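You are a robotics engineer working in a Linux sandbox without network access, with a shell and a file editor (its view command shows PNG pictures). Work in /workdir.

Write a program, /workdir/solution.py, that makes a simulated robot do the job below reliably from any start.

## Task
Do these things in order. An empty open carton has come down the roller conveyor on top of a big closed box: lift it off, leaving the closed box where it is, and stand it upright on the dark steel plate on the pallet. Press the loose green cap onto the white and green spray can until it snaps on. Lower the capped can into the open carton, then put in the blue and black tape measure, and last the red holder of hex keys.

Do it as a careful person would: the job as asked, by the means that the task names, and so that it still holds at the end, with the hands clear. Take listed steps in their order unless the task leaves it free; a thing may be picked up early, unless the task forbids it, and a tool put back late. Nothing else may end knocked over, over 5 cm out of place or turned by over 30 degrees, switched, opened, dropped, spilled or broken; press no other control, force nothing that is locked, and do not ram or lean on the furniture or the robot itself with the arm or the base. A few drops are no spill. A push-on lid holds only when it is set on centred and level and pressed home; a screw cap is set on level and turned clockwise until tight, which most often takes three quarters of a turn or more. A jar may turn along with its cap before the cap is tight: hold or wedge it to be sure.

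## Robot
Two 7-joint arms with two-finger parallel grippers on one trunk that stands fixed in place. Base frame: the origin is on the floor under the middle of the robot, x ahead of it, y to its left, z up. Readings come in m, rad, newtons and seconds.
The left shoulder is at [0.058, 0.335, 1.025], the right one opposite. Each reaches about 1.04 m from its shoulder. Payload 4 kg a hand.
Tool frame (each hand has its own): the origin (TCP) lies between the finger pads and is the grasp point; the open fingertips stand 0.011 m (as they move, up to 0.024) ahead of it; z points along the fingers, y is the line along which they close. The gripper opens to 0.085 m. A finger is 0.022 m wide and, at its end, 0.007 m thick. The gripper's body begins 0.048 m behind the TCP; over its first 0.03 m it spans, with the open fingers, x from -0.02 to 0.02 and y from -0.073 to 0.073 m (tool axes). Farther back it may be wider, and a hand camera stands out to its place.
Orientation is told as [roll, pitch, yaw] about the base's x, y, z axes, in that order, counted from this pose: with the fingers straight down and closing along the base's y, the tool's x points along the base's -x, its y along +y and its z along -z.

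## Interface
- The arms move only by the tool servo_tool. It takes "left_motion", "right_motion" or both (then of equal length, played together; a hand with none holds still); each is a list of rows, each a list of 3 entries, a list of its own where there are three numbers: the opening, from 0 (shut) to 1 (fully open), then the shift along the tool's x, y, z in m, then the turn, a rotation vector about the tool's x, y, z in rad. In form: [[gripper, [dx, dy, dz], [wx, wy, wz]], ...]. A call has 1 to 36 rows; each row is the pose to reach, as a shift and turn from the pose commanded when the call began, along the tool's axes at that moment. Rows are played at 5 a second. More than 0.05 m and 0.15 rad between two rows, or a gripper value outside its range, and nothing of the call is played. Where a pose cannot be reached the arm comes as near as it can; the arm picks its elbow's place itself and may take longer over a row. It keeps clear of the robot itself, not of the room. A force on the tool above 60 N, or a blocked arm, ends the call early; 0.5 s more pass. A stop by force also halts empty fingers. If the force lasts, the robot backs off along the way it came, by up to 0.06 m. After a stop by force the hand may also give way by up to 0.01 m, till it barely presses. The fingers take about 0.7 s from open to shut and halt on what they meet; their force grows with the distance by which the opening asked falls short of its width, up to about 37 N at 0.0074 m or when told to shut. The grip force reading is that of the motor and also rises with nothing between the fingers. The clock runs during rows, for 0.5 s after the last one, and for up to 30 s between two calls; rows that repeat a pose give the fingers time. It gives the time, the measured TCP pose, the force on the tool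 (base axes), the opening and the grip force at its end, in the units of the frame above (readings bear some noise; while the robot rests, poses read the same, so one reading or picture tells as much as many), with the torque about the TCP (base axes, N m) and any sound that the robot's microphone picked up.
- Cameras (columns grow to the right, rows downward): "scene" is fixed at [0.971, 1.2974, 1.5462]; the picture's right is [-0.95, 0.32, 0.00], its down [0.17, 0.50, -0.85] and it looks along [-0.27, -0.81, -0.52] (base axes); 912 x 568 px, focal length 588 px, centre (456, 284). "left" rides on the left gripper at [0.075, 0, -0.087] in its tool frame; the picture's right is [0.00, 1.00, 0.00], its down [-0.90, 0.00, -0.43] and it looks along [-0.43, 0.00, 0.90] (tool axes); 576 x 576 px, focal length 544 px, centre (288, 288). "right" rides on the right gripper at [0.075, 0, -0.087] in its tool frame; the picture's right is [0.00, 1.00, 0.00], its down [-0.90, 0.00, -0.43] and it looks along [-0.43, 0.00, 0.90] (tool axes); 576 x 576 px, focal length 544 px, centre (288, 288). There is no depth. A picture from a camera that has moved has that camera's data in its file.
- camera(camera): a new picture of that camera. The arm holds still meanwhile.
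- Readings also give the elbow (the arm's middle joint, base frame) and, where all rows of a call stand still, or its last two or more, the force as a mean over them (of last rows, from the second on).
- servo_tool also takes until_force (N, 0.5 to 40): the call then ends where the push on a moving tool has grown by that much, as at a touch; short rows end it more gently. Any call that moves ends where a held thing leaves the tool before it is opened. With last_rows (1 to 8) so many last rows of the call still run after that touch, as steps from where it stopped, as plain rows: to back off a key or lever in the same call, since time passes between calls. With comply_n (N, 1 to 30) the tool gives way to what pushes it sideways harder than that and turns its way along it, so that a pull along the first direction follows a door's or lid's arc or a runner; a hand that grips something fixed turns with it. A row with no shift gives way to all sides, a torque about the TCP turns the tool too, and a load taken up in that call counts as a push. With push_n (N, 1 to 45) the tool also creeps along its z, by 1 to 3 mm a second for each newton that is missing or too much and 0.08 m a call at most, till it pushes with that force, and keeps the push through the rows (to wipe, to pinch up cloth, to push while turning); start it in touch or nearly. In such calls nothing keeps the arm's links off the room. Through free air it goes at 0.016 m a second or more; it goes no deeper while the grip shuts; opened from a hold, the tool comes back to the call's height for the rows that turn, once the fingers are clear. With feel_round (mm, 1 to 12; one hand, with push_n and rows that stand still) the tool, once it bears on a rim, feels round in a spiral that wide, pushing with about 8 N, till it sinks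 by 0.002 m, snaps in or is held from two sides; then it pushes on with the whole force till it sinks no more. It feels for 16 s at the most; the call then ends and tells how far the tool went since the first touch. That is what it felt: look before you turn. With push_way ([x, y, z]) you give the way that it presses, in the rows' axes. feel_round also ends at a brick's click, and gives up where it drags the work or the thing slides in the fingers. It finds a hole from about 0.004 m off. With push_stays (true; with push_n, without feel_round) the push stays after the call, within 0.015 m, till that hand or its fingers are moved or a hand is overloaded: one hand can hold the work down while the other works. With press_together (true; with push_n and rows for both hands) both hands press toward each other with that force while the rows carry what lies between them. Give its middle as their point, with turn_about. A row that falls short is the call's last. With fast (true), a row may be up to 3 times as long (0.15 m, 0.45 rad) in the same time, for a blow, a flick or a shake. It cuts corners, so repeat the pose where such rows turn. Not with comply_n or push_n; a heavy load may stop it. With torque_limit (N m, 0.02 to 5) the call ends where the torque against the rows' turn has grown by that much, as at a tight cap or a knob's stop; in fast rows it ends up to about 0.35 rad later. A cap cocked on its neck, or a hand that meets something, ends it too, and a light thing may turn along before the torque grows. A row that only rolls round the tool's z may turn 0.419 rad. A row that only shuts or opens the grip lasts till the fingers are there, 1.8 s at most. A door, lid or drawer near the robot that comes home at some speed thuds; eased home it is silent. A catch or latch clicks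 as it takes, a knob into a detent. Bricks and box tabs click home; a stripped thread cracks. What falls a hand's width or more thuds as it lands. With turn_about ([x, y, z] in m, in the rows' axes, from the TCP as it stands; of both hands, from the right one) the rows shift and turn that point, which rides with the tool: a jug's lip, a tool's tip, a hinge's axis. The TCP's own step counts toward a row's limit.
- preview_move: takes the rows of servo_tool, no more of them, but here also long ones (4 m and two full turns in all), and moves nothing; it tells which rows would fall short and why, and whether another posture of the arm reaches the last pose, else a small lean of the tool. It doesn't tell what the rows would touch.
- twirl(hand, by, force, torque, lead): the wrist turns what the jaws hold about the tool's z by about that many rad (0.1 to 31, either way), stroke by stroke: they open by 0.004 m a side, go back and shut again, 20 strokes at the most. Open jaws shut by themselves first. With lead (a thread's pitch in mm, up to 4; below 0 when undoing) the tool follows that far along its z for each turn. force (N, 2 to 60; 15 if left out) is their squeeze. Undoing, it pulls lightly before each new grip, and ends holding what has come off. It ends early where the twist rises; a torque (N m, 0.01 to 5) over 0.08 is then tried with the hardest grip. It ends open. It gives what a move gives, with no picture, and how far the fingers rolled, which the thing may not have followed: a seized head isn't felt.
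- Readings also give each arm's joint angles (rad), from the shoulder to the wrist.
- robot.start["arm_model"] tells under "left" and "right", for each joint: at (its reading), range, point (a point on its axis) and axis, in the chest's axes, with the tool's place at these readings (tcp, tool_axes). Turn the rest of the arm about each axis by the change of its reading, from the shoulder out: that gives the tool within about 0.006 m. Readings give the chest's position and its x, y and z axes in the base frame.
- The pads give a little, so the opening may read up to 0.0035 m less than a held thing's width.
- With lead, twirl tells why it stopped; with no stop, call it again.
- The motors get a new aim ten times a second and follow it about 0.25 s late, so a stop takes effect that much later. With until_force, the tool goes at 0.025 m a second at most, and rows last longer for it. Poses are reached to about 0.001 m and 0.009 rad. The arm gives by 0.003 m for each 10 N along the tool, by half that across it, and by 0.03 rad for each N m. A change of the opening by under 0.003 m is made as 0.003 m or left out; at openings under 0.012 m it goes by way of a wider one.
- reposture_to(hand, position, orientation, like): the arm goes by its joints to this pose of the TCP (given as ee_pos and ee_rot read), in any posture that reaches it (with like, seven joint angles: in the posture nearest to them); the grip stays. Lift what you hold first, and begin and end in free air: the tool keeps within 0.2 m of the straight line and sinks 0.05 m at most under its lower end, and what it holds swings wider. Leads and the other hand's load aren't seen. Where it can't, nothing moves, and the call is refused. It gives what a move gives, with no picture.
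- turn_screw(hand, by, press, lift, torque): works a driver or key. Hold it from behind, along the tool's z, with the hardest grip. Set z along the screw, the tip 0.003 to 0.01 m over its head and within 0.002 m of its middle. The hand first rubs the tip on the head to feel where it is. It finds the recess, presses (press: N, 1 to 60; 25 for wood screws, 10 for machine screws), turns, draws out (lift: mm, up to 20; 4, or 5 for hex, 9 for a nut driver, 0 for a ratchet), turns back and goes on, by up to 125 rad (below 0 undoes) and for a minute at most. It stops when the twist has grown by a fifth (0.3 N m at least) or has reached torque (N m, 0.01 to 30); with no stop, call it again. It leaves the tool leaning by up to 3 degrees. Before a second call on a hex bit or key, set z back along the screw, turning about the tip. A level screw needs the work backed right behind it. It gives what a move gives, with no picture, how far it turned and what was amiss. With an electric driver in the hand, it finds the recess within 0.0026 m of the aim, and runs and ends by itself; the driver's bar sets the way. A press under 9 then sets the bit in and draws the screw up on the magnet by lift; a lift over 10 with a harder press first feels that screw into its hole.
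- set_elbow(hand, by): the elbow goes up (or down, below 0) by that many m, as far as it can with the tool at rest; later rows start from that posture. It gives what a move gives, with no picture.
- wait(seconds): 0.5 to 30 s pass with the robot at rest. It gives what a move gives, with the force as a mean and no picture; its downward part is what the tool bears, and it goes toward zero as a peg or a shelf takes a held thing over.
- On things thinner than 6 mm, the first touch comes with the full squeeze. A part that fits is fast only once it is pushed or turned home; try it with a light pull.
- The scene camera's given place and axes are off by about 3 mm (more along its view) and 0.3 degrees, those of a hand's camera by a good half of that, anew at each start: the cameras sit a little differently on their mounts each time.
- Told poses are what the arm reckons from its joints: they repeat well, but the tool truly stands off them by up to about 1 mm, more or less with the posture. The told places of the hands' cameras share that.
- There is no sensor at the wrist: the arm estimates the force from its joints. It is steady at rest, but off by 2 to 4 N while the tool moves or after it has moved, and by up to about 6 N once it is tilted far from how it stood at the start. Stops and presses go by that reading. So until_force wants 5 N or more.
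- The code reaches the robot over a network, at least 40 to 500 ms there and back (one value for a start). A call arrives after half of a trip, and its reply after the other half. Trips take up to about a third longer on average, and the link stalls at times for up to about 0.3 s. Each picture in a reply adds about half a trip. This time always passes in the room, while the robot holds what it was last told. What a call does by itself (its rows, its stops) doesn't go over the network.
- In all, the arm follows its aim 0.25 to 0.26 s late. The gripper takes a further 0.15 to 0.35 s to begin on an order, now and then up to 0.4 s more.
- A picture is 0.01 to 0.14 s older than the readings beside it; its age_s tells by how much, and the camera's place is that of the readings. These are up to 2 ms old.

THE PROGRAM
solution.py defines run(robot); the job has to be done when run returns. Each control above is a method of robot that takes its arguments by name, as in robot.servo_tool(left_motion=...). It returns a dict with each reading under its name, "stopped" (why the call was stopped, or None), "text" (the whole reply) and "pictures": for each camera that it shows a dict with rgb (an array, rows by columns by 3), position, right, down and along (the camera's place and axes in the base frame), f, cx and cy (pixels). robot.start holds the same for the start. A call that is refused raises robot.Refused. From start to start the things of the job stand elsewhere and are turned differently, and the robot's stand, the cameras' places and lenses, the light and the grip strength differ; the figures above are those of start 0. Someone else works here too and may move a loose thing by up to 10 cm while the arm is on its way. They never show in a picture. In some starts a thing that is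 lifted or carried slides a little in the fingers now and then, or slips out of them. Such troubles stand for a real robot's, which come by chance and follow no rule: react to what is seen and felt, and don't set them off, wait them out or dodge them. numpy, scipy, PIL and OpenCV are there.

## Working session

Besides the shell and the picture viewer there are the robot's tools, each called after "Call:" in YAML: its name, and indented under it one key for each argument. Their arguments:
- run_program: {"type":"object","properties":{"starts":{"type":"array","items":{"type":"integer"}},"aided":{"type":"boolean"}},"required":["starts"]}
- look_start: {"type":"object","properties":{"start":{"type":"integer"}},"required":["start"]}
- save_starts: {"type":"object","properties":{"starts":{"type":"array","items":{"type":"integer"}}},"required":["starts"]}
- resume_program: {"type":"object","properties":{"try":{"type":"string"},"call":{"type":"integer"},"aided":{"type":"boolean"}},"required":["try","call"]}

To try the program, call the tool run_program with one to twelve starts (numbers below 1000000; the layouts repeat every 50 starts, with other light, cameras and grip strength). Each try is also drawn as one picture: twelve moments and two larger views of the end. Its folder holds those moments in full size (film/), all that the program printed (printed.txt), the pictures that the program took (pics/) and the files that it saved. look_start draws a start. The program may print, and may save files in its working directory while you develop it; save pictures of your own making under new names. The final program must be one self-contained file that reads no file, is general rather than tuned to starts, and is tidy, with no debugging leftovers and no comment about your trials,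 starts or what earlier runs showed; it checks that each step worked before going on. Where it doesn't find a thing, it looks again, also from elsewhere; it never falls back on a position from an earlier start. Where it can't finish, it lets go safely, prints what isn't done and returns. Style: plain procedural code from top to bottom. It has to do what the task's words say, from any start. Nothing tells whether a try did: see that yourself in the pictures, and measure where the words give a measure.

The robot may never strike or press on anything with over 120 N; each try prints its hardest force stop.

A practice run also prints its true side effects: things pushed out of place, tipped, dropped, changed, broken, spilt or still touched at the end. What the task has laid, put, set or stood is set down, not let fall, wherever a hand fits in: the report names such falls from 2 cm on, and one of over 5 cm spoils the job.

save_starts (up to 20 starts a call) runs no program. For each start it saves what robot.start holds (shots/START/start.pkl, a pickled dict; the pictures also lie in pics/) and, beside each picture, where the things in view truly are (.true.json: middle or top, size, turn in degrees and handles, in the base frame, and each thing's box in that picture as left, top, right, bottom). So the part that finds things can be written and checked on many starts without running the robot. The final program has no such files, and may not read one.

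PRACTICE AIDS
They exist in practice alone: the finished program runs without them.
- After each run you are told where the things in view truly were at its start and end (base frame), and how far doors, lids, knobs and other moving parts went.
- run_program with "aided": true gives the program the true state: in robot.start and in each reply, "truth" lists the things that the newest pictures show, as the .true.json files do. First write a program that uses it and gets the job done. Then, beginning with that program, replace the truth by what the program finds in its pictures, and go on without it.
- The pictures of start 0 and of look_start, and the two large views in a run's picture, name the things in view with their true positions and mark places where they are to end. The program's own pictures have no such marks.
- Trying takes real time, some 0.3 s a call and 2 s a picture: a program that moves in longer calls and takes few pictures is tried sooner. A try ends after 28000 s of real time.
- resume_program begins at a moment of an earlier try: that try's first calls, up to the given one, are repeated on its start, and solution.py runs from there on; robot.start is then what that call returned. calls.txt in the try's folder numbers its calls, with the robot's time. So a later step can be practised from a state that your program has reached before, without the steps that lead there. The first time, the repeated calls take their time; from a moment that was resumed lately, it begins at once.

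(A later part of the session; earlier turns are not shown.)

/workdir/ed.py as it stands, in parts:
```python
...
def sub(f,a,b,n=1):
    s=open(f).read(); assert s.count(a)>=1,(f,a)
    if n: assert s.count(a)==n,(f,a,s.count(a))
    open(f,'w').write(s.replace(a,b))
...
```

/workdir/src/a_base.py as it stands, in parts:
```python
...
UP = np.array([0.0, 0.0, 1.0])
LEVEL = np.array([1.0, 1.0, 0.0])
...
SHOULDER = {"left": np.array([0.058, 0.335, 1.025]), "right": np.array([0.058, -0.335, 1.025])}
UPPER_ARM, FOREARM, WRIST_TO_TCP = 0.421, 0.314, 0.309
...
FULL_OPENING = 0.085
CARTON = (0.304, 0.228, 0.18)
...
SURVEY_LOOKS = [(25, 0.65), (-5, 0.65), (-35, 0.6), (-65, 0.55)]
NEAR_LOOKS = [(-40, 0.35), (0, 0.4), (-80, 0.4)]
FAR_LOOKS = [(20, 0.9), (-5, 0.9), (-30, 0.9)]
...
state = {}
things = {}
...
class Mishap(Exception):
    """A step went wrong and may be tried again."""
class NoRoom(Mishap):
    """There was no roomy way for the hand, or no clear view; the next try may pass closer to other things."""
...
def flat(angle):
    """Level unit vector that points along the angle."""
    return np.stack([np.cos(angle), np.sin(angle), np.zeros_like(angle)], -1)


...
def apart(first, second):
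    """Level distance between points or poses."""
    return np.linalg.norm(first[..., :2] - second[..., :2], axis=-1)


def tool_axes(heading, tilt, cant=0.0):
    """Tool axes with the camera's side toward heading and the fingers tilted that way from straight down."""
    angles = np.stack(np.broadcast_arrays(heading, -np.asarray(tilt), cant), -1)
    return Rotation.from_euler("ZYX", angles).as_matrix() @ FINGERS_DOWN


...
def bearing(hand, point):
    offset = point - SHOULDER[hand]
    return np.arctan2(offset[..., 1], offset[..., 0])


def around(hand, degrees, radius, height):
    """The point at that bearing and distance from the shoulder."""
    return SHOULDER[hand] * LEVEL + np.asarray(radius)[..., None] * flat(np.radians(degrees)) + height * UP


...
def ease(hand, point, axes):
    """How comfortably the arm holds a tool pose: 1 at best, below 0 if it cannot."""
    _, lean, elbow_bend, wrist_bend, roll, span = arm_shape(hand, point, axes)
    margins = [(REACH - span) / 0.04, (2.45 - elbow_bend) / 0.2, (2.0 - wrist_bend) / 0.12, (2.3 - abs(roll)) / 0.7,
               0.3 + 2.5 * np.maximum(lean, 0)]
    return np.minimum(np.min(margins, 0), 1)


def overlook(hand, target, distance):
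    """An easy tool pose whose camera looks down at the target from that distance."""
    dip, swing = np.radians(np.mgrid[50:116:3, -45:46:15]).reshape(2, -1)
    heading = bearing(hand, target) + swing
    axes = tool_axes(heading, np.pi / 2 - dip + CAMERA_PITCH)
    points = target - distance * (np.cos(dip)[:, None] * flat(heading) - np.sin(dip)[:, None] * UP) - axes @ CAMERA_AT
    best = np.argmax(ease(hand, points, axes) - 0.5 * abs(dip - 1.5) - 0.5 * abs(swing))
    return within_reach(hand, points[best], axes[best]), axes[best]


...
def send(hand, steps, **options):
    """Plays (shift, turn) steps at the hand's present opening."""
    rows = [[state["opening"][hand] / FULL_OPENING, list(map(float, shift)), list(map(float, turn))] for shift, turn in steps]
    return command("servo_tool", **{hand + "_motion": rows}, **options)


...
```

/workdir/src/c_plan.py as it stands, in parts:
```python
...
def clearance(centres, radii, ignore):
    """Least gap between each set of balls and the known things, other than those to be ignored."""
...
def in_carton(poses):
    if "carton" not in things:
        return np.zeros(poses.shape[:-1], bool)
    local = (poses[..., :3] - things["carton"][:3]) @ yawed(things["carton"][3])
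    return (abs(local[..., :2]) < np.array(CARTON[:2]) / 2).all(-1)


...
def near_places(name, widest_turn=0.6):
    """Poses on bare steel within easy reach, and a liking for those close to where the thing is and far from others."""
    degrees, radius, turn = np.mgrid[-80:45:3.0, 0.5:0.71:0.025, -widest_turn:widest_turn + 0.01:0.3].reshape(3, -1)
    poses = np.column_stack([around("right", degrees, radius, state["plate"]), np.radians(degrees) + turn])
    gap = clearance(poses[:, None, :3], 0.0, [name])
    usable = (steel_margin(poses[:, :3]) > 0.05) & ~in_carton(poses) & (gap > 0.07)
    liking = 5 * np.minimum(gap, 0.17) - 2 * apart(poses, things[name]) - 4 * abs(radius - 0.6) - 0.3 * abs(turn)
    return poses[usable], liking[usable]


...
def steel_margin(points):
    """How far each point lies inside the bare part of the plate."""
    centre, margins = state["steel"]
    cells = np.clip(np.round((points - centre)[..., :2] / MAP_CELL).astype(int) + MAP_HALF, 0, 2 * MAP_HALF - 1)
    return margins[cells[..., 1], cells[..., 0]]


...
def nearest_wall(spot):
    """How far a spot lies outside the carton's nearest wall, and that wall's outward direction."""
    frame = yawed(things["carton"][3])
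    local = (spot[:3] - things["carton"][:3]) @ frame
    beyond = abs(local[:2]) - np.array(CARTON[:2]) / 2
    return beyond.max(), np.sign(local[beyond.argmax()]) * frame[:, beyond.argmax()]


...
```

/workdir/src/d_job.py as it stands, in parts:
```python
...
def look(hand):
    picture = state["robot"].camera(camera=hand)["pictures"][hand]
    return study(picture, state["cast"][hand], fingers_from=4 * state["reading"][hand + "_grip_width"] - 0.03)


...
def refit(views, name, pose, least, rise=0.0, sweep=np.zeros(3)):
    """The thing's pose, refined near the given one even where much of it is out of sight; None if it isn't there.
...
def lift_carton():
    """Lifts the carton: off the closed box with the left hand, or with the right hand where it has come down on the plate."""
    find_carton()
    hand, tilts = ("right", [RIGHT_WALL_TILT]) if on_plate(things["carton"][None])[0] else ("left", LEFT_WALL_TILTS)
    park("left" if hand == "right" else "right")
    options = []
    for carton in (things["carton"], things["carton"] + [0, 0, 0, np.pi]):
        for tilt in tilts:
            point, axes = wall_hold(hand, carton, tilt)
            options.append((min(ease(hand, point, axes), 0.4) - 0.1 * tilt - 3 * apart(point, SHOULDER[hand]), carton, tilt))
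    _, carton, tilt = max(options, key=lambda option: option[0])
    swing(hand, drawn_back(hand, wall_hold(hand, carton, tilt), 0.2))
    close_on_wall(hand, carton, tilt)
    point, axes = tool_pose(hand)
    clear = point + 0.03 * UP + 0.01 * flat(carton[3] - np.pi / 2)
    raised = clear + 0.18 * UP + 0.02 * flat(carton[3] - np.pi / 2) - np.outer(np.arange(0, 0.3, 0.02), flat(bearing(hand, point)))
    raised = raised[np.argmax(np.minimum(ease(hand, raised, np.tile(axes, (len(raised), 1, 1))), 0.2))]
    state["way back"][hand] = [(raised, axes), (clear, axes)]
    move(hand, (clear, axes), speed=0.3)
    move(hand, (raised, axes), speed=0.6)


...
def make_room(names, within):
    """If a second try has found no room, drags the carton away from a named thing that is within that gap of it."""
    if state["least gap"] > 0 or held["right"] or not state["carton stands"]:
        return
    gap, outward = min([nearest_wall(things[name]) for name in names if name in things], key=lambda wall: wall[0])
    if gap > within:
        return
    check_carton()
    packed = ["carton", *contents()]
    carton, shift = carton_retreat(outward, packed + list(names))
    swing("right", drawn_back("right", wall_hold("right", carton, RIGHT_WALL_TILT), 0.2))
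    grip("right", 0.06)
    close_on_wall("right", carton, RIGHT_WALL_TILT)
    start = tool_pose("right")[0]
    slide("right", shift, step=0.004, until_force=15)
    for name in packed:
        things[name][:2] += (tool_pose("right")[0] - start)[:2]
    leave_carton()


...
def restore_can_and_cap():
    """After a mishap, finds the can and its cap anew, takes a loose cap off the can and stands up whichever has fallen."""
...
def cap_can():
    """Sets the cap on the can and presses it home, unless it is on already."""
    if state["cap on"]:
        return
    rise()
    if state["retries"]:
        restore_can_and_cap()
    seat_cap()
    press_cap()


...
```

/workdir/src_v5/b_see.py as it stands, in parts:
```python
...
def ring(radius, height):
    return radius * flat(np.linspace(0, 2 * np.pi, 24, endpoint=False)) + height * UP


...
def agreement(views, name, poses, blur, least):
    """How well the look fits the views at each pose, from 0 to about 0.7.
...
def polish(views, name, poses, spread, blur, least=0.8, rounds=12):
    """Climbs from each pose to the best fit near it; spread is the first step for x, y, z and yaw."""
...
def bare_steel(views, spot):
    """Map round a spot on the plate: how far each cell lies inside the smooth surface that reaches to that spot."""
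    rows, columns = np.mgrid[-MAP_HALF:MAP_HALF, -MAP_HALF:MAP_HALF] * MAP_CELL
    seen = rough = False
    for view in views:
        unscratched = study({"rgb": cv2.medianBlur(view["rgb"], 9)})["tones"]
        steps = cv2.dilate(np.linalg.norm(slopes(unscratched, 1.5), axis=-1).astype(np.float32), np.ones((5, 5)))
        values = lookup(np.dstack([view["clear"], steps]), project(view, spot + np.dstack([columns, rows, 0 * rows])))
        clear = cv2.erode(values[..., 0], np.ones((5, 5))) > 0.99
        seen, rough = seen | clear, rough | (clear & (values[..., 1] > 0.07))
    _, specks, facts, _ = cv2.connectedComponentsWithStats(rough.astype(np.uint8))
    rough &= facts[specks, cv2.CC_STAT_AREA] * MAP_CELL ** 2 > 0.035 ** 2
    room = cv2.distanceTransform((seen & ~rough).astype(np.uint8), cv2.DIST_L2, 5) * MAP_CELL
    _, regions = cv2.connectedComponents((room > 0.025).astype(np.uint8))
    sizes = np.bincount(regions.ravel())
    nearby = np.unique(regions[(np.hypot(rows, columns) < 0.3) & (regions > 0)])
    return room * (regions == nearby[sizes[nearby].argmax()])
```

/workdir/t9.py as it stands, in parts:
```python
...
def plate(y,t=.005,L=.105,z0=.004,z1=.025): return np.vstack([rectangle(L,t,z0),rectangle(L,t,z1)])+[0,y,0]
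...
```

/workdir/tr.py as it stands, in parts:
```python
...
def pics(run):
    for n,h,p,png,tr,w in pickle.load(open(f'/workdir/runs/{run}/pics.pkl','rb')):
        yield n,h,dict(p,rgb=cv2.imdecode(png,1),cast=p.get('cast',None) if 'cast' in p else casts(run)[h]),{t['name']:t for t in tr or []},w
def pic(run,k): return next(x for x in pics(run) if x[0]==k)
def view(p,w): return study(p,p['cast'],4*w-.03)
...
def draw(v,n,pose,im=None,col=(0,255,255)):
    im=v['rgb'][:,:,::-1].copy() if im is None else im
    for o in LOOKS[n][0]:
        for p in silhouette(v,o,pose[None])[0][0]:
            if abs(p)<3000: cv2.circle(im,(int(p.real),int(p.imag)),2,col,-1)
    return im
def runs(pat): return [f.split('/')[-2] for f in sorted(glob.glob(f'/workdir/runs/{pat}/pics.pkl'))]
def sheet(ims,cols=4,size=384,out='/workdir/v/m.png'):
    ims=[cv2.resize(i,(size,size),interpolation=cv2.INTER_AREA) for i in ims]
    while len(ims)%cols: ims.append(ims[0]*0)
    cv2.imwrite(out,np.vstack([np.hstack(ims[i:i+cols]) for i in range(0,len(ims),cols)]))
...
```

```bash
cd /workdir && rm -rf src_v6 && cp -r src src_v6 && cat > e50.py <<'EOF'
from ed import *
sub(D,'''    gap, outward = min([nearest_wall(things[name]) for name in names if name in things], key=lambda wall: wall[0])
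''','''    walls = [nearest_wall(things[name]) for name in names if name in things]
    gap, outward = min(walls, key=lambda wall: wall[0], default=(np.inf, None))
''')
sub(C,'''    usable = (steel_margin(poses[:, :3]) > 0.05) & ~in_carton(poses) & (gap > 0.07)
''','''    usable = (steel_margin(poses[:, :3]) > 0.05) & ~in_carton(poses) & (gap > 0.07)
    if not usable.any():
        raise NoRoom(f"There is no free place for the {name} on the plate.")
''')
sub(B,'''    return room * (regions == nearby[sizes[nearby].argmax()])''','''    if len(nearby) == 0:
        raise Mishap("The plate is not to be seen round the cap.")
    return room * (regions == nearby[sizes[nearby].argmax()])''')
sub(D,'''    if state["retries"]:
        restore_can_and_cap()''','''    if state["retries"] or "cap" not in things:
        restore_can_and_cap()''')
EOF
python3 e50.py && ./build.sh && python3 - <<'EOF'
import ast,re
src=''.join(open('/workdir/src/'+f).read() for f in('a_base.py','b_see.py','c_plan.py','d_job.py'))
t=ast.parse(src)
names=[]
for n in t.body:
    if isinstance(n,(ast.FunctionDef,ast.ClassDef)): names.append(n.name)
    elif isinstance(n,ast.Assign):
        for x in ast.walk(n.targets[0]):
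            if isinstance(x,ast.Name): names.append(x.id)
loads=[x.id for x in ast.walk(t) if isinstance(x,ast.Name) and isinstance(x.ctx,ast.Load)]
print('unused',[n for n in names if n not in loads])
for f in t.body:
    if isinstance(f,ast.FunctionDef):
        st={x.id for x in ast.walk(f) if isinstance(x,ast.Name) and isinstance(x.ctx,ast.Store)}|{a.arg for a in f.args.args}
        ld={x.id for x in ast.walk(f) if isinstance(x,ast.Name) and isinstance(x.ctx,ast.Load)}
        u=st-ld-{'_'}
        if u: print(f.name,u)
        sh=st&set(names)
        if sh: print('shadow',f.name,sh)
L=src.split('\n'); print(max(map(len,L)),sum(len(l)>120 for l in L),sum(len(l)>130 for l in L))
EOF
python3 -m pyflakes --version 2>/dev/null
```

```text
1387 solution.py
unused ['run']
shadow overlook {'swing'}
shadow refit {'rise'}
133 41 5
```

```bash
cd /workdir && cat src/a_base.py src/b_see.py src/c_plan.py src/d_job.py | awk 'length>124{print length": "$0}'; grep -n "rise=\|rise is\|, rise," src/*.py | cut -c1-170
```

```text
130:     lean = np.arccos(offset[..., 2] / full_span) - np.arccos((UPPER_ARM ** 2 + span ** 2 - FOREARM ** 2) / (2 * UPPER_ARM * span))
126:     rows = [[state["opening"][hand] / FULL_OPENING, list(map(float, shift)), list(map(float, turn))] for shift, turn in steps]
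129:     stopped = send(hand, [((point - origin) @ frame, Rotation.from_matrix(frame.T @ axes).as_rotvec()) for point, axes in poses])
126:     "lying can": ([np.vstack([ring(0.033, -0.088), ring(0.033, 0.087)])[:, ::-1] + 0.033 * UP], {"green": 0.15, "pale": 0.2}),
131:     rows, columns = (np.indices(picture["rgb"].shape[:2]) - np.array([picture["cy"], picture["cx"]])[:, None, None]) / picture["f"]
130:     rays = view["along"] + (np.outer(columns - view["cx"], view["right"]) + np.outer(rows - view["cy"], view["down"])) / view["f"]
131:     scores = np.concatenate([agreement([view], name, part, coarse, 0.8) for part in np.array_split(poses, len(poses) // 2000 + 1)])
130:     """Tool axes and points that take the fingertips over a far thing, down behind it and back with it; None if there are none."""
128:     return carton[..., :3] + (reach_in + 0.004) * flat(heading - np.pi / 2) + (CARTON[2] - depth) * UP, tool_axes(heading, tilt)
128:     """At each pose of the carton: the ease of holding it, how far it is inside the bare steel and how far from other things."""
126:     targets += [around("right", degrees, radius, state["plate"]) for degrees, radius in NEAR_LOOKS + SURVEY_LOOKS + FAR_LOOKS]
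126:                 trials, _ = polish(views[-2:], "carton", np.repeat(poses, 6, 0), [0.006, 0.006, 0.025, 0.03], 0.003, rounds=8)
126:     """Lifts the carton: off the closed box with the left hand, or with the right hand where it has come down on the plate."""
125:             options.append((min(ease(hand, point, axes), 0.4) - 0.1 * tilt - 3 * apart(point, SHOULDER[hand]), carton, tilt))
131:     raised = clear + 0.18 * UP + 0.02 * flat(carton[3] - np.pi / 2) - np.outer(np.arange(0, 0.3, 0.02), flat(bearing(hand, point)))
132:     in_the_way = [clearance(points[:, None] * LEVEL + (height + berth - 0.025)[:, None, None] * UP + offsets, radii, [name]) < berth
133:         pose = refit([look("right")], name, things[name], 0.6, rise=0.002 * (close and name == "cap"), sweep=0.06 * flat(planned[3]))
129:     state.update({"robot": robot, "reading": robot.start, "carton stands": False, "cap on": False, "way back": {}, "blocked": [],
src/d_job.py:50:def refit(views, name, pose, least, rise=0.0, sweep=np.zeros(3)):
src/d_job.py:53:    rise is the doubt about its height, and sweep a shift by which it is also sought either way.
src/d_job.py:56:    spread = np.array([0.004, 0.004, rise, 0.03 * (length != width)])
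src/d_job.py:153:    carton = refit(views, "carton", carton, 0.24, rise=0.003, sweep=0.035 * UP)
src/d_job.py:300:        pose = refit([look("right")], name, things[name], 0.6, rise=0.002 * (close and name == "cap"), sweep=0.06 * flat(planned[3]))
src/d_job.py:392:    cap = refit([view], "cap", half_slid, 0.25, rise=0.002, sweep=0.018 * UP)
```

```bash
cd /workdir && cat > e51.py <<'EOF'
from ed import *
sub(A,'''    dip, swing = np.radians(np.mgrid[50:116:3, -45:46:15]).reshape(2, -1)
    heading = bearing(hand, target) + swing
''','''    dip, veer = np.radians(np.mgrid[50:116:3, -45:46:15]).reshape(2, -1)
    heading = bearing(hand, target) + veer
''')
sub(A,'0.5 * abs(swing))','0.5 * abs(veer))')
sub(A,'''    lean = np.arccos(offset[..., 2] / full_span) - np.arccos((UPPER_ARM ** 2 + span ** 2 - FOREARM ** 2) / (2 * UPPER_ARM * span))
''','''    shoulder_angle = np.arccos((UPPER_ARM ** 2 + span ** 2 - FOREARM ** 2) / (2 * UPPER_ARM * span))
    lean = np.arccos(offset[..., 2] / full_span) - shoulder_angle
''')
sub(A,'''    rows = [[state["opening"][hand] / FULL_OPENING, list(map(float, shift)), list(map(float, turn))] for shift, turn in steps]
''','''    opening = state["opening"][hand] / FULL_OPENING
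    rows = [[opening, list(map(float, shift)), list(map(float, turn))] for shift, turn in steps]
''')
sub(A,'''    stopped = send(hand, [((point - origin) @ frame, Rotation.from_matrix(frame.T @ axes).as_rotvec()) for point, axes in poses])
''','''    steps = [((point - origin) @ frame, Rotation.from_matrix(frame.T @ axes).as_rotvec()) for point, axes in poses]
    stopped = send(hand, steps)
''')
sub(B,'''    "lying can": ([np.vstack([ring(0.033, -0.088), ring(0.033, 0.087)])[:, ::-1] + 0.033 * UP], {"green": 0.15, "pale": 0.2}),
''','''    "lying can": ([np.vstack([ring(0.033, -0.088), ring(0.033, 0.087)])[:, ::-1] + 0.033 * UP],
                  {"green": 0.15, "pale": 0.2}),
''')
sub(B,'''    rows, columns = (np.indices(picture["rgb"].shape[:2]) - np.array([picture["cy"], picture["cx"]])[:, None, None]) / picture["f"]
''','''    centre = np.array([picture["cy"], picture["cx"]])[:, None, None]
    rows, columns = (np.indices(picture["rgb"].shape[:2]) - centre) / picture["f"]
''')
sub(B,'''    rays = view["along"] + (np.outer(columns - view["cx"], view["right"]) + np.outer(rows - view["cy"], view["down"])) / view["f"]
''','''    sideways = np.outer(columns - view["cx"], view["right"]) + np.outer(rows - view["cy"], view["down"])
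    rays = view["along"] + sideways / view["f"]
''')
sub(B,'''    scores = np.concatenate([agreement([view], name, part, coarse, 0.8) for part in np.array_split(poses, len(poses) // 2000 + 1)])
''','''    batches = np.array_split(poses, len(poses) // 2000 + 1)
    scores = np.concatenate([agreement([view], name, batch, coarse, 0.8) for batch in batches])
''')
sub(C,'''"""Tool axes and points that take the fingertips over a far thing, down behind it and back with it; None if there are none."""''','''"""Tool axes and points that take the fingertips over a far thing, down behind it and back with it, or None."""''')
sub(C,'''    return carton[..., :3] + (reach_in + 0.004) * flat(heading - np.pi / 2) + (CARTON[2] - depth) * UP, tool_axes(heading, tilt)
''','''    point = carton[..., :3] + (reach_in + 0.004) * flat(heading - np.pi / 2) + (CARTON[2] - depth) * UP
    return point, tool_axes(heading, tilt)
''')
sub(C,'''"""At each pose of the carton: the ease of holding it, how far it is inside the bare steel and how far from other things."""''','''"""At each pose of the carton: the ease of holding it, its margin on the bare steel and its gap to other things."""''')
sub(D,'''    targets += [around("right", degrees, radius, state["plate"]) for degrees, radius in NEAR_LOOKS + SURVEY_LOOKS + FAR_LOOKS]
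''','''    targets += [around("right", *spot, state["plate"]) for spot in NEAR_LOOKS + SURVEY_LOOKS + FAR_LOOKS]
''')
sub(D,'''                trials, _ = polish(views[-2:], "carton", np.repeat(poses, 6, 0), [0.006, 0.006, 0.025, 0.03], 0.003, rounds=8)
''','''                trials = np.repeat(poses, 6, 0)
                trials, _ = polish(views[-2:], "carton", trials, [0.006, 0.006, 0.025, 0.03], 0.003, rounds=8)
''')
sub(D,'''"""Lifts the carton: off the closed box with the left hand, or with the right hand where it has come down on the plate."""''','''"""Lifts the carton: off the closed box with the left hand, or with the right where it has come down on the plate."""''')
sub(D,'''            options.append((min(ease(hand, point, axes), 0.4) - 0.1 * tilt - 3 * apart(point, SHOULDER[hand]), carton, tilt))
''','''            worth = min(ease(hand, point, axes), 0.4) - 0.1 * tilt - 3 * apart(point, SHOULDER[hand])
            options.append((worth, carton, tilt))
''')
sub(D,'''    clear = point + 0.03 * UP + 0.01 * flat(carton[3] - np.pi / 2)
    raised = clear + 0.18 * UP + 0.02 * flat(carton[3] - np.pi / 2) - np.outer(np.arange(0, 0.3, 0.02), flat(bearing(hand, point)))
''','''    away = flat(carton[3] - np.pi / 2)
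    clear = point + 0.03 * UP + 0.01 * away
    raised = clear + 0.18 * UP + 0.02 * away - np.outer(np.arange(0, 0.3, 0.02), flat(bearing(hand, point)))
''')
sub(D,'''    in_the_way = [clearance(points[:, None] * LEVEL + (height + berth - 0.025)[:, None, None] * UP + offsets, radii, [name]) < berth
                  for height in heights[:-1]]
''','''    centres = points[:, None] * LEVEL + (berth - 0.025)[:, None, None] * UP + offsets
    in_the_way = [clearance(centres + height * UP, radii, [name]) < berth for height in heights[:-1]]
''')
sub(D,'''        pose = refit([look("right")], name, things[name], 0.6, rise=0.002 * (close and name == "cap"), sweep=0.06 * flat(planned[3]))
''','''        height_doubt = 0.002 if close and name == "cap" else 0.0
        pose = refit([look("right")], name, things[name], 0.6, height_doubt, sweep=0.06 * flat(planned[3]))
''')
sub(D,'def refit(views, name, pose, least, rise=0.0, sweep','def refit(views, name, pose, least, height_doubt=0.0, sweep')
sub(D,'    rise is the doubt about its height, and sweep a shift by which it is also sought either way.','    least is the share of its outline that should be in sight, and sweep a shift by which it is also sought either way.')
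sub(D,'[0.004, 0.004, rise, 0.03','[0.004, 0.004, height_doubt, 0.03')
sub(D,'0.24, rise=0.003,','0.24, height_doubt=0.003,')
sub(D,'0.25, rise=0.002,','0.25, height_doubt=0.002,')
sub(D,'''    state.update({"robot": robot, "reading": robot.start, "carton stands": False, "cap on": False, "way back": {}, "blocked": [],
                  "opening": {hand: FULL_OPENING for hand in SHOULDER},
''','''    state.update({"robot": robot, "reading": robot.start, "carton stands": False, "cap on": False,
                  "way back": {}, "blocked": [], "opening": {hand: FULL_OPENING for hand in SHOULDER},
''')
EOF
python3 e51.py && ./build.sh && cat src/a_base.py src/b_see.py src/c_plan.py src/d_job.py | awk 'length>124{print length": "$0}'
```

```text
1399 solution.py
```

Call:
run_program:
  starts: [140,141,142,143,144,145,146,147,148,149,150,151]
  aided: true

```text
start 140: the program ran to its end; ended at 327 s after 148 calls; force stops 0; side effects: none; picture: runs/050_start140/film.png
truly, at the start (base frame, m): open cardboard box middle [0.364, 0.99, 0.93], turned -90.0 degrees; steel plate top [1.14, -0.2, 0.728], turned -90.0 degrees; chain lube can middle [0.835, 0.113, 0.809], turned -69.0 degrees; tape measure middle [0.815, 0.264, 0.761], turned -149.0 degrees; hex key set middle [0.791, -0.113, 0.742], turned -38.0 degrees; cardboard box middle [0.367, 0.992, 0.695], turned -90.0 degrees
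truly, at the end (base frame, m): open cardboard box middle [0.752, -0.454, 0.818], turned 89.0 degrees; steel plate top [1.14, -0.2, 0.728], turned -90.0 degrees; chain lube can middle [0.796, -0.537, 0.815], turned -145.0 degrees; tape measure middle [0.725, -0.395, 0.767], turned 180.0 degrees; hex key set middle [0.726, -0.487, 0.748], turned -91.0 degrees; cardboard box middle [0.367, 0.992, 0.695], turned -90.0 degrees; lid middle [0.796, -0.537, 0.887], turned 180.0 degrees
All done.

start 141: the program ran to its end; ended at 324 s after 144 calls; force stops 0; side effects: none; picture: runs/050_start141/film.png
truly, at the start (base frame, m): open cardboard box middle [0.922, 0.478, 0.93], turned -135.0 degrees; steel plate top [0.629, -0.912, 0.728], turned -135.0 degrees; chain lube can middle [0.456, -0.33, 0.809], turned -102.0 degrees; tape measure middle [0.687, -0.482, 0.761], turned 61.0 degrees; hex key set middle [0.812, -0.513, 0.742], turned 128.0 degrees; cardboard box middle [0.926, 0.477, 0.695], turned -135.0 degrees
truly, at the end (base frame, m): open cardboard box middle [0.354, -0.785, 0.818], turned 79.0 degrees; steel plate top [0.629, -0.912, 0.728], turned -135.0 degrees; chain lube can middle [0.321, -0.696, 0.815], turned -157.0 degrees; tape measure middle [0.307, -0.813, 0.767], turned -56.0 degrees; hex key set middle [0.378, -0.774, 0.748], turned 79.0 degrees; cardboard box middle [0.926, 0.477, 0.695], turned -135.0 degrees; lid middle [0.321, -0.696, 0.887], turned 157.0 degrees
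The key holder slipped out of the right hand.
All done.

start 142: the program ran to its end; ended at 386 s after 184 calls; force stops 0; side effects: none; picture: runs/050_start142/film.png
truly, at the start (base frame, m): open cardboard box middle [0.264, 0.99, 0.93], turned -90.0 degrees; steel plate top [1.04, -0.2, 0.728], turned -90.0 degrees; chain lube can middle [0.546, -0.098, 0.809], turned -85.0 degrees; tape measure middle [0.826, 0.134, 0.761], turned -111.0 degrees; hex key set middle [0.78, -0.015, 0.742], turned 42.0 degrees; cardboard box middle [0.267, 0.992, 0.695], turned -90.0 degrees
truly, at the end (base frame, m): open cardboard box middle [0.653, -0.425, 0.818], turned 89.0 degrees; steel plate top [1.04, -0.2, 0.728], turned -90.0 degrees; chain lube can middle [0.595, -0.36, 0.815], turned -115.0 degrees; tape measure middle [0.613, -0.485, 0.767], turned 179.0 degrees; hex key set middle [0.67, -0.397, 0.748], turned 89.0 degrees; cardboard box middle [0.267, 0.992, 0.695], turned -90.0 degrees; lid middle [0.595, -0.36, 0.887], turned -136.0 degrees
The carton slipped out of the right hand.
The key holder slipped out of the right hand.
All done.

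start 143: the program ran to its end; ended at 300 s after 132 calls; force stops 0; side effects: none; picture: runs/050_start143/film.png
truly, at the start (base frame, m): open cardboard box middle [0.922, 0.407, 0.93], turned -135.0 degrees; steel plate top [0.63, -0.983, 0.728], turned -135.0 degrees; chain lube can middle [0.34, -0.503, 0.809], turned -143.0 degrees; tape measure middle [0.601, -0.59, 0.761], turned -50.0 degrees; hex key set middle [0.811, -0.562, 0.742], turned -69.0 degrees; cardboard box middle [0.926, 0.407, 0.695], turned -135.0 degrees
truly, at the end (base frame, m): open cardboard box middle [0.334, -0.822, 0.818], turned 69.0 degrees; steel plate top [0.63, -0.983, 0.728], turned -135.0 degrees; chain lube can middle [0.32, -0.73, 0.815], turned -179.0 degrees; tape measure middle [0.28, -0.843, 0.767], turned -66.0 degrees; hex key set middle [0.377, -0.83, 0.748], turned 24.0 degrees; cardboard box middle [0.926, 0.407, 0.695], turned -135.0 degrees; lid middle [0.32, -0.73, 0.887], turned 159.0 degrees
All done.

start 144: the program ran to its end; ended at 389 s after 181 calls; force stops 0; side effects: none; picture: runs/050_start144/film.png
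truly, at the start (base frame, m): open cardboard box middle [0.922, 0.478, 0.93], turned -135.0 degrees; steel plate top [0.629, -0.912, 0.728], turned -135.0 degrees; chain lube can middle [0.639, -0.525, 0.809], turned -118.0 degrees; tape measure middle [0.793, -0.47, 0.761], turned 129.0 degrees; hex key set middle [0.706, -0.349, 0.742], turned 64.0 degrees; cardboard box middle [0.926, 0.477, 0.695], turned -135.0 degrees
truly, at the end (base frame, m): open cardboard box middle [0.323, -0.816, 0.818], turned 89.0 degrees; steel plate top [0.629, -0.912, 0.728], turned -135.0 degrees; chain lube can middle [0.372, -0.741, 0.815], turned -148.0 degrees; tape measure middle [0.326, -0.888, 0.767], turned 45.0 degrees; hex key set middle [0.3, -0.811, 0.752], turned -91.0 degrees; cardboard box middle [0.926, 0.477, 0.695], turned -135.0 degrees; lid middle [0.372, -0.741, 0.887], turned 166.0 degrees
The tape slipped out of the right hand.
The key holder slipped out of the right hand.
The key holder slipped out of the right hand.
All done.

start 145: the program ran to its end; ended at 342 s after 163 calls; force stops 0; side effects: none; picture: runs/050_start145/film.png
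truly, at the start (base frame, m): open cardboard box middle [0.922, 0.478, 0.93], turned -135.0 degrees; steel plate top [0.63, -0.912, 0.728], turned -135.0 degrees; chain lube can middle [0.501, -0.518, 0.809], turned -166.0 degrees; tape measure middle [0.711, -0.354, 0.761], turned 37.0 degrees; hex key set middle [0.757, -0.549, 0.742], turned 0.0 degrees; cardboard box middle [0.926, 0.477, 0.695], turned -135.0 degrees
truly, at the end (base frame, m): open cardboard box middle [0.339, -0.8, 0.818], turned 79.0 degrees; steel plate top [0.63, -0.912, 0.728], turned -135.0 degrees; chain lube can middle [0.304, -0.708, 0.815], turned 168.0 degrees; tape measure middle [0.296, -0.833, 0.767], turned -56.0 degrees; hex key set middle [0.357, -0.793, 0.748], turned -101.0 degrees; cardboard box middle [0.926, 0.477, 0.695], turned -135.0 degrees; lid middle [0.304, -0.708, 0.887], turned 158.0 degrees
The carton slipped out of the right hand.
The tape slipped out of the right hand.
All done.

start 146: the program ran to its end; ended at 359 s after 168 calls; force stops 0; side effects: none; picture: runs/050_start146/film.png
truly, at the start (base frame, m): open cardboard box middle [0.264, 0.94, 0.93], turned -90.0 degrees; steel plate top [1.04, -0.25, 0.728], turned -90.0 degrees; chain lube can middle [0.556, -0.046, 0.809], turned -60.0 degrees; tape measure middle [0.702, 0.195, 0.761], turned -106.0 degrees; hex key set middle [0.834, 0.144, 0.742], turned -26.0 degrees; cardboard box middle [0.267, 0.942, 0.695], turned -90.0 degrees
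truly, at the end (base frame, m): open cardboard box middle [0.651, -0.434, 0.818], turned 89.0 degrees; steel plate top [1.04, -0.25, 0.728], turned -90.0 degrees; chain lube can middle [0.59, -0.365, 0.815], turned -90.0 degrees; tape measure middle [0.704, -0.418, 0.767], turned -136.0 degrees; hex key set middle [0.643, -0.485, 0.748], turned -1.0 degrees; cardboard box middle [0.267, 0.942, 0.695], turned -90.0 degrees; lid middle [0.59, -0.365, 0.887], turned -136.0 degrees
The right hand missed the carton's wall.
The right hand missed the carton's wall.
All done.

start 147: the program ran to its end; ended at 285 s after 126 calls; force stops 0; side effects: none; picture: runs/050_start147/film.png
truly, at the start (base frame, m): open cardboard box middle [0.922, 0.478, 0.93], turned -135.0 degrees; steel plate top [0.63, -0.912, 0.728], turned -135.0 degrees; chain lube can middle [0.45, -0.38, 0.809], turned -165.0 degrees; tape measure middle [0.785, -0.468, 0.761], turned 54.0 degrees; hex key set middle [0.542, -0.567, 0.742], turned 101.0 degrees; cardboard box middle [0.926, 0.477, 0.695], turned -135.0 degrees
truly, at the end (base frame, m): open cardboard box middle [0.321, -0.8, 0.818], turned 109.0 degrees; steel plate top [0.63, -0.912, 0.728], turned -135.0 degrees; chain lube can middle [0.339, -0.713, 0.815], turned 170.0 degrees; tape measure middle [0.383, -0.843, 0.767], turned -26.0 degrees; hex key set middle [0.297, -0.802, 0.748], turned 109.0 degrees; cardboard box middle [0.926, 0.477, 0.695], turned -135.0 degrees; lid middle [0.339, -0.713, 0.887], turned -174.0 degrees
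All done.

start 148: the program ran to its end; ended at 299 s after 125 calls; force stops 0; side effects: none; picture: runs/050_start148/film.png
truly, at the start (base frame, m): open cardboard box middle [0.922, 0.478, 0.93], turned -135.0 degrees; steel plate top [0.63, -0.912, 0.728], turned -135.0 degrees; chain lube can middle [0.552, -0.443, 0.809], turned 11.0 degrees; tape measure middle [0.67, -0.297, 0.761], turned -49.0 degrees; hex key set middle [0.395, -0.526, 0.742], turned 130.0 degrees; cardboard box middle [0.926, 0.477, 0.695], turned -135.0 degrees
truly, at the end (base frame, m): open cardboard box middle [0.331, -0.835, 0.818], turned 80.0 degrees; steel plate top [0.63, -0.912, 0.728], turned -135.0 degrees; chain lube can middle [0.392, -0.763, 0.815], turned -29.0 degrees; tape measure middle [0.299, -0.891, 0.767], turned -11.0 degrees; hex key set middle [0.295, -0.814, 0.748], turned 124.0 degrees; cardboard box middle [0.926, 0.477, 0.695], turned -135.0 degrees; lid middle [0.392, -0.763, 0.887], turned 156.0 degrees
All done.

start 149: the program ran to its end; ended at 306 s after 143 calls; force stops 0; side effects: none; picture: runs/050_start149/film.png
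truly, at the start (base frame, m): open cardboard box middle [0.922, 0.478, 0.93], turned -135.0 degrees; steel plate top [0.629, -0.912, 0.728], turned -135.0 degrees; chain lube can middle [0.448, -0.424, 0.809], turned 6.0 degrees; tape measure middle [0.771, -0.479, 0.761], turned -95.0 degrees; hex key set middle [0.633, -0.663, 0.742], turned -132.0 degrees; cardboard box middle [0.926, 0.477, 0.695], turned -135.0 degrees
truly, at the end (base frame, m): open cardboard box middle [0.323, -0.807, 0.818], turned 89.0 degrees; steel plate top [0.629, -0.912, 0.728], turned -135.0 degrees; chain lube can middle [0.361, -0.723, 0.815], turned -25.0 degrees; tape measure middle [0.36, -0.843, 0.767], turned -136.0 degrees; hex key set middle [0.291, -0.802, 0.748], turned -180.0 degrees; cardboard box middle [0.926, 0.477, 0.695], turned -135.0 degrees; lid middle [0.361, -0.723, 0.887], turned 165.0 degrees
All done.

start 150: the program ran to its end; ended at 307 s after 134 calls; force stops 0; side effects: none; picture: runs/050_start150/film.png
truly, at the start (base frame, m): open cardboard box middle [0.922, 0.478, 0.93], turned -135.0 degrees; chain lube can middle [0.424, -0.376, 0.809], turned 140.0 degrees; tape measure middle [0.712, -0.416, 0.761], turned -97.0 degrees; hex key set middle [0.508, -0.457, 0.742], turned 40.0 degrees; cardboard box middle [0.926, 0.477, 0.695], turned -135.0 degrees
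truly, at the end (base frame, m): open cardboard box middle [0.355, -0.785, 0.818], turned 79.0 degrees; steel plate top [0.63, -0.912, 0.728], turned -135.0 degrees; chain lube can middle [0.328, -0.695, 0.815], turned 84.0 degrees; tape measure middle [0.309, -0.815, 0.767], turned -56.0 degrees; hex key set middle [0.382, -0.777, 0.748], turned -101.0 degrees; cardboard box middle [0.926, 0.477, 0.695], turned -135.0 degrees; lid middle [0.328, -0.695, 0.887], turned 158.0 degrees
All done.

start 151: the program ran to its end; ended at 307 s after 128 calls; force stops 0; side effects: none; picture: runs/050_start151/film.png
truly, at the start (base frame, m): open cardboard box middle [0.922, 0.407, 0.93], turned -135.0 degrees; steel plate top [0.629, -0.983, 0.728], turned -135.0 degrees; chain lube can middle [0.453, -0.566, 0.809], turned 7.0 degrees; tape measure middle [0.764, -0.467, 0.761], turned 107.0 degrees; hex key set middle [0.652, -0.571, 0.742], turned 106.0 degrees; cardboard box middle [0.926, 0.407, 0.695], turned -135.0 degrees
truly, at the end (base frame, m): open cardboard box middle [0.313, -0.841, 0.818], turned 69.0 degrees; steel plate top [0.629, -0.983, 0.728], turned -135.0 degrees; chain lube can middle [0.293, -0.75, 0.815], turned -30.0 degrees; tape measure middle [0.279, -0.903, 0.767], turned 113.0 degrees; hex key set middle [0.332, -0.836, 0.748], turned 68.0 degrees; cardboard box middle [0.926, 0.407, 0.695], turned -135.0 degrees; lid middle [0.293, -0.75, 0.887], turned 158.0 degrees
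All done.
```

```bash
cd /workdir && grep -n -B13 -A3 "MISHAP" runs/050_start146/log.txt | cut -c1-210
```

```text
44-  69.4 #31 servo l 29 [4.220e-01 1.000e-03 1.093e+00] w0.0119/29 F [ 1. -0. -0.] q [-0.2  0.3 -0.8  1.6 -0.2  1.1  1. ]  
45-  70.6 #32 servo r 1 [ 0.383 -0.661  1.2  ] w0.0705/0 F [0. 0. 1.] q [-0.8  0.3  0.   1.  -0.   1.7  0. ]  
46-  73.6 #33 servo r 12 [ 0.532 -0.198  1.214] w0.0705/0 F [1. 0. 1.] q [ 0.1  0.2 -0.4  1.1  0.2  1.5 -0.4]  
47-  73.6 #34 PIC right
48-  74.8 #35 servo r 2 [ 0.532 -0.118  1.214] w0.0705/0 F [1. 0. 1.] q [ 0.3  0.3 -0.4  1.   0.3  1.5 -0.6]  
49-  74.8 #36 PIC right
50-  74.8    refit carton 0.40 [ 0.578 -0.006  0.965 -0.009] err [  3.3 -14.   67.8] yaw -1 tilt 4
51-  76.7 #37 servo r 2 [ 0.555 -0.124  1.183] w0.0705/0 F [ 2. -1.  1.] q [ 0.3  0.3 -0.4  1.1  0.3  1.4 -0.6]  
52-  80.2 #38 servo r 14 [ 0.577 -0.123  1.12 ] w0.0705/0 F [ 0. -1.  1.] q [ 0.2  0.4 -0.4  1.2  0.3  1.3 -0.6]  
53-  82.0 #39 servo r 1 [ 0.577 -0.124  1.12 ] w0.0000/23 F [1. 0. 1.] q [ 0.2  0.4 -0.4  1.2  0.3  1.3 -0.6]  
54-  83.6 #40 servo r 1 [ 0.577 -0.123  1.12 ] w0.0600/0 F [2. 0. 0.] q [ 0.2  0.4 -0.4  1.2  0.3  1.3 -0.6]  
55-  85.8 #41 servo r 4 [ 0.544 -0.123  1.214] w0.0600/0 F [ 2. -1.  1.] q [ 0.3  0.3 -0.4  1.   0.3  1.5 -0.6]  
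56-  89.2 #42 repos r 0 [ 0.383 -0.66   1.2  ] w0.0600/0 F [0. 0. 2.] q [-0.8  0.3  0.   1.  -0.   1.7  0. ]  
57:  89.2 MISHAP The right hand missed the carton's wall.
58-  90.4 #43 servo r 1 [ 0.383 -0.66   1.2  ] w0.0699/0 F [0. 1. 2.] q [-0.8  0.3  0.   1.  -0.   1.7  0. ]  
59-  94.2 #44 servo r 12 [ 0.534 -0.199  1.213] w0.0699/0 F [1. 0. 1.] q [ 0.1  0.2 -0.3  1.1  0.2  1.5 -0.4]  
60-  94.2 #45 PIC right
61-  95.4 #46 servo r 2 [ 0.531 -0.118  1.214] w0.0699/0 F [ 0.  0. -0.] q [ 0.3  0.3 -0.4  1.   0.3  1.5 -0.6]  
62-  95.4 #47 PIC right
63-  95.4    refit carton 0.45 [ 0.578 -0.006  0.963 -0.01 ] err [  1.9 -13.9  64.8] yaw -1 tilt 4
64-  97.9 #48 servo r 2 [ 0.555 -0.123  1.18 ] w0.0699/0 F [0. 0. 2.] q [ 0.3  0.3 -0.4  1.1  0.3  1.4 -0.6]  
65- 101.1 #49 servo r 13 [ 0.576 -0.124  1.118] w0.0699/0 F [0. 0. 2.] q [ 0.2  0.4 -0.4  1.2  0.3  1.3 -0.6]  
66- 102.9 #50 servo r 1 [ 0.576 -0.124  1.119] w0.0000/24 F [0. 2. 1.] q [ 0.2  0.4 -0.4  1.2  0.3  1.3 -0.6]  
67- 104.5 #51 servo r 1 [ 0.576 -0.124  1.119] w0.0600/0 F [-0.  0.  1.] q [ 0.2  0.4 -0.4  1.2  0.3  1.3 -0.6]  
68- 105.9 #52 servo r 4 [ 0.542 -0.123  1.213] w0.0600/0 F [1. 0. 1.] q [ 0.3  0.3 -0.4  1.   0.3  1.5 -0.6]  
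69- 109.3 #53 repos r 0 [ 0.383 -0.66   1.2  ] w0.0600/0 F [ 1.  0. -0.] q [-0.8  0.3  0.   1.  -0.   1.7  0. ]  
70: 109.3 MISHAP The right hand missed the carton's wall.
71- 110.3 #54 servo r 1 [ 0.383 -0.66   1.2  ] w0.0699/0 F [ 1.  0. -0.] q [-0.8  0.3  0.   1.  -0.   1.7  0. ]  
72- 114.1 #55 servo r 12 [ 0.533 -0.2    1.214] w0.0699/0 F [1. 2. 1.] q [ 0.1  0.2 -0.3  1.1  0.2  1.5 -0.4]  
73- 114.1 #56 PIC right
```

```bash
cd /workdir && sed -n 36,44p runs/050_start146/log.txt | cut -c1-170; sed -n 73,84p runs/050_start146/log.txt | cut -c1-170; cat > t31.py <<'EOF'
from tr import *
run='050_start146'
ims=[]
for k in (34,36):
    n,h,p,T,w=pic(run,k); v=view(p,w)
    t=T['open cardboard box']; print(t)
    im=draw(v,'carton',np.array([0.578,-0.006,0.965,-0.009]))
    ims.append(im)
sheet(ims,2,576)
EOF
python3 t31.py
```

```text
  51.7 #24 servo l 2 [0.204 0.789 1.098] w0.0603/0 F [ 0.  0. -0.] q [-1.7  0.4 -0.1  1.4 -0.5  1.4  1.6]  
  51.7 #25 PIC left
  51.7    refit carton 0.45 [0.273 0.941 0.844 1.567] err [8.7 0.7 3.5] yaw -0 tilt 0
  53.6 #26 servo l 3 [0.239 0.785 1.059] w0.0603/0 F [-1. -0.  1.] q [-1.6  0.4 -0.1  1.5 -0.5  1.3  1.6]  
  57.0 #27 servo l 14 [0.272 0.785 1.002] w0.0603/0 F [-0.  0.  1.] q [-1.5  0.4 -0.1  1.6 -0.5  1.1  1.7]  
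  58.8 #28 servo l 1 [0.272 0.785 1.002] w0.0157/28 F [ 0. -1.  2.] q [-1.5  0.4 -0.1  1.6 -0.5  1.1  1.7]  
  60.0 #29 servo l 3 [0.282 0.784 1.032] w0.0157/28 F [ 0. -0. -2.] q [-1.5  0.4 -0.1  1.5 -0.5  1.2  1.6]  
  62.2 #30 servo l 7 [0.302 0.784 1.211] w0.0157/28 F [ 1.  0. -2.] q [-1.4  0.4 -0.1  1.  -0.5  1.6  1.3]  
  69.4 #31 servo l 29 [4.220e-01 1.000e-03 1.093e+00] w0.0119/29 F [ 1. -0. -0.] q [-0.2  0.3 -0.8  1.6 -0.2  1.1  1. ]  
 114.1 #56 PIC right
 115.4 #57 servo r 2 [ 0.531 -0.118  1.214] w0.0699/0 F [2. 0. 1.] q [ 0.3  0.3 -0.4  1.   0.3  1.5 -0.6]  
 115.4 #58 PIC right
 115.4    refit carton 0.46 [ 0.571 -0.     0.948 -0.012] err [-6.  -9.3 47.3] yaw -1 tilt 4
 117.9 #59 servo r 2 [ 0.548 -0.118  1.166] w0.0699/0 F [2. 1. 0.] q [ 0.2  0.3 -0.4  1.2  0.3  1.4 -0.6]  
 121.3 #60 servo r 14 [ 0.569 -0.119  1.104] w0.0699/0 F [2. 1. 1.] q [ 0.2  0.4 -0.4  1.3  0.3  1.2 -0.6]  
 123.1 #61 servo r 1 [ 0.567 -0.114  1.104] w0.0096/29 F [-1.  6.  1.] q [ 0.2  0.4 -0.4  1.3  0.4  1.2 -0.7]  
 127.0 #62 servo l 1 [ 0.424 -0.004  1.095] w0.0603/0 F [ 2. -1.  1.] q [-0.1  0.3 -0.8  1.5 -0.2  1.1  1. ]  
 128.4 #63 servo l 4 [0.422 0.051 1.18 ] w0.0603/0 F [ 1. -1.  1.] q [-0.3  0.2 -0.8  1.4 -0.3  1.4  1.1]  
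 130.6 #64 wait r 0 [ 0.57  -0.119  1.103] w0.0096/29 F [2. 0. 1.] q [ 0.2  0.4 -0.4  1.3  0.4  1.2 -0.7]  
 134.4 #65 repos l 0 [0.383 0.661 1.2  ] w0.0603/0 F [0. 1. 1.] q [-0.8  0.3 -0.   1.   0.   1.7  0. ]  
 139.8 #66 servo r 23 [ 0.533 -0.428  0.929] w0.0096/29 F [2. 2. 1.] q [ 0.1  0.5  0.1  1.6  0.4  1.  -1.8]  
{'name': 'open cardboard box', 'centre': [0.575, 0.008, 0.998], 'size': [0.348, 0.267, 0.18], 'yaw': 180.0, 'tilt': 4, 'foot_top_z': [0.897, 1.1]}
{'name': 'open cardboard box', 'centre': [0.575, 0.008, 0.998], 'size': [0.348, 0.267, 0.18], 'yaw': 180.0, 'tilt': 4, 'foot_top_z': [0.897, 1.1]}
```

View /workdir/v/m.png

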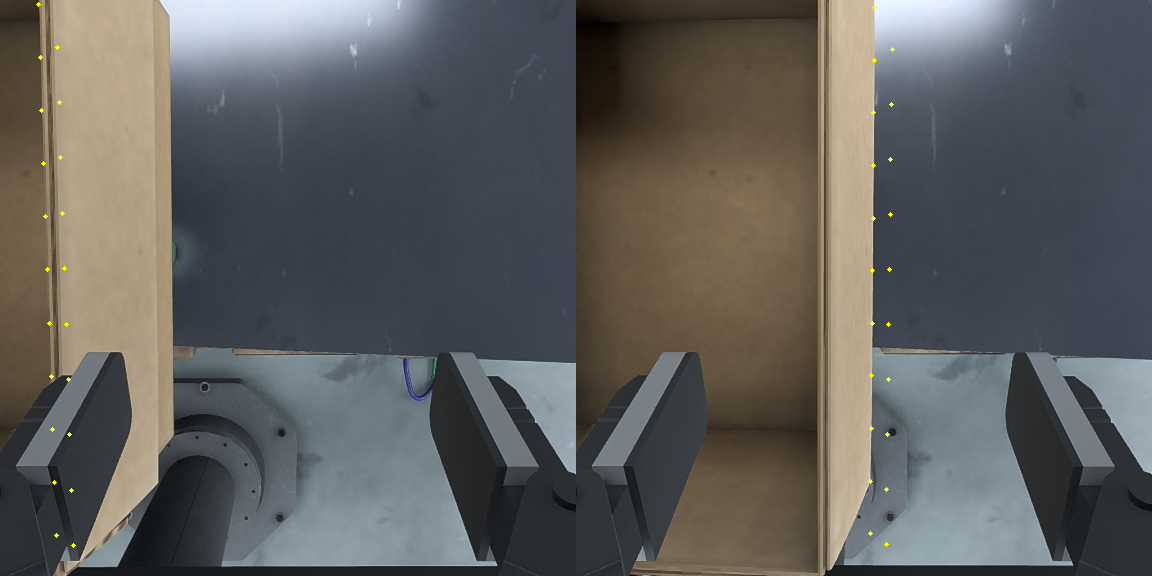

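```bash
cd /workdir && cat > t32.py <<'EOF'
from tr import *
import re,sys
from multiprocessing import Pool
def cases(run):
    L=open(f'/workdir/runs/{run}/log.txt').read().split('\n'); out=[]
    P=None
    for i,l in enumerate(L):
        if 'refit carton' in l and 'PIC right' in L[i-1] and 'PIC right' in L[i-3]:
            k2=int(re.search(r'#(\d+)',L[i-1]).group(1)); k1=int(re.search(r'#(\d+)',L[i-3]).group(1))
            out.append((k1,k2))
    return out
def job(run):
    res=[]
    cs=cases(run)
    if not cs: return res
    P={x[0]:x for x in pics(run)}
    for k1,k2 in cs:
        t=P[k2][3].get('open cardboard box')
        if t is None or t['centre'][2]<0.9: continue
        views=[view(P[k][2],P[k][4]) for k in (k2,k1)]
        nom=np.array([0.576,0,0.728+0.21,0])
        zt=t['centre'][2]-0.09
        r=[]
        for dz,sw in((0,.035),(-.02,.035),(-.02,.025),(-.025,.02)):
            p=refit(views,'carton',nom+[0,0,dz,0],0.24,0.003,sweep=sw*UP)
            r.append(np.nan if p is None else (p[2]-zt)*1000)
        res.append((run,k1,(zt-nom[2])*1000,t['tilt'],r))
    return res
if __name__=='__main__':
    R=[r for p in('042*','045*','046*','047*','049*','050*') for r in runs(p)]
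    with Pool(8) as pool: out=sum(pool.map(job,R),[])
    a=np.array([o[4] for o in out]); print(len(out)); print(np.nanmean(a,0),np.nanstd(a,0),np.nanmin(a,0),np.nanmax(a,0),np.isnan(a).sum(0))
    print('true dz',np.percentile([o[2] for o in out],[0,5,25,50,75,100]))
    for o in out:
        if o[2]<-12 or np.nanmax(np.abs(np.array(o[4])+8))>12 or np.isnan(o[4]).any(): print(o[0],o[1],'%.0f'%o[2],o[3],np.round(o[4]))
EOF
nproc; time python3 t32.py
```

```text
2
74
[ 1.8846 -0.6184 -1.8992 -8.2748] [10.4355  9.0393  9.0083  9.2397] [-14.1822 -21.8038 -16.5415 -34.5998] [56.9278 36.6851 34.8963 12.2909] [0 0 0 0]
true dz [-41.   -20.85  -3.     5.5   12.75  22.  ]
042_start86 32 -3 1 [6. 7. 6. 6.]
042_start90 34 3 1 [ -7.  -8.  -7. -21.]
042_start92 34 -15 8 [12. 12. 12. 12.]
042_start94 32 20 1 [ -2.  -2. -13. -27.]
042_start95 32 -14 1 [1. 1. 1. 1.]
042_start96 34 5 8 [-1. -1.  9. -1.]
046_start108 39 -41 3 [2. 3. 3. 3.]
046_start109 32 22 1 [  2. -10. -10. -35.]
046_start90 34 -17 0 [-6. -5. -5. -5.]
047_start116 34 3 9 [  8.   8.   7. -17.]
047_start117 34 -3 3 [ 5.  5.  5. -7.]
047_start118 32 19 1 [  2.  -4.  -9. -31.]
047_start119 35 12 10 [ 19.   9.  -3. -18.]
047_start126 34 -9 7 [13. 13. 13.  7.]
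049_start131 32 18 1 [ -1.  -1. -13. -21.]
049_start132 34 16 3 [ 17. -14. -10. -14.]
049_start133 34 0 6 [ 8.  8.  8. -4.]
049_start139 32 11 0 [ 12. -22.  -7.  -7.]
050_start141 32 15 1 [  1.   1.  -6. -24.]
050_start142 34 -13 7 [10. 10. 10. 10.]
050_start146 34 -30 4 [57. 37.  8.  7.]
050_start146 45 -29 4 [ 5. 35. 35.  5.]
050_start146 56 -28 4 [54. 19. 34.  5.]
real	1m22.426s
user	2m33.128s
sys	0m6.479s
```

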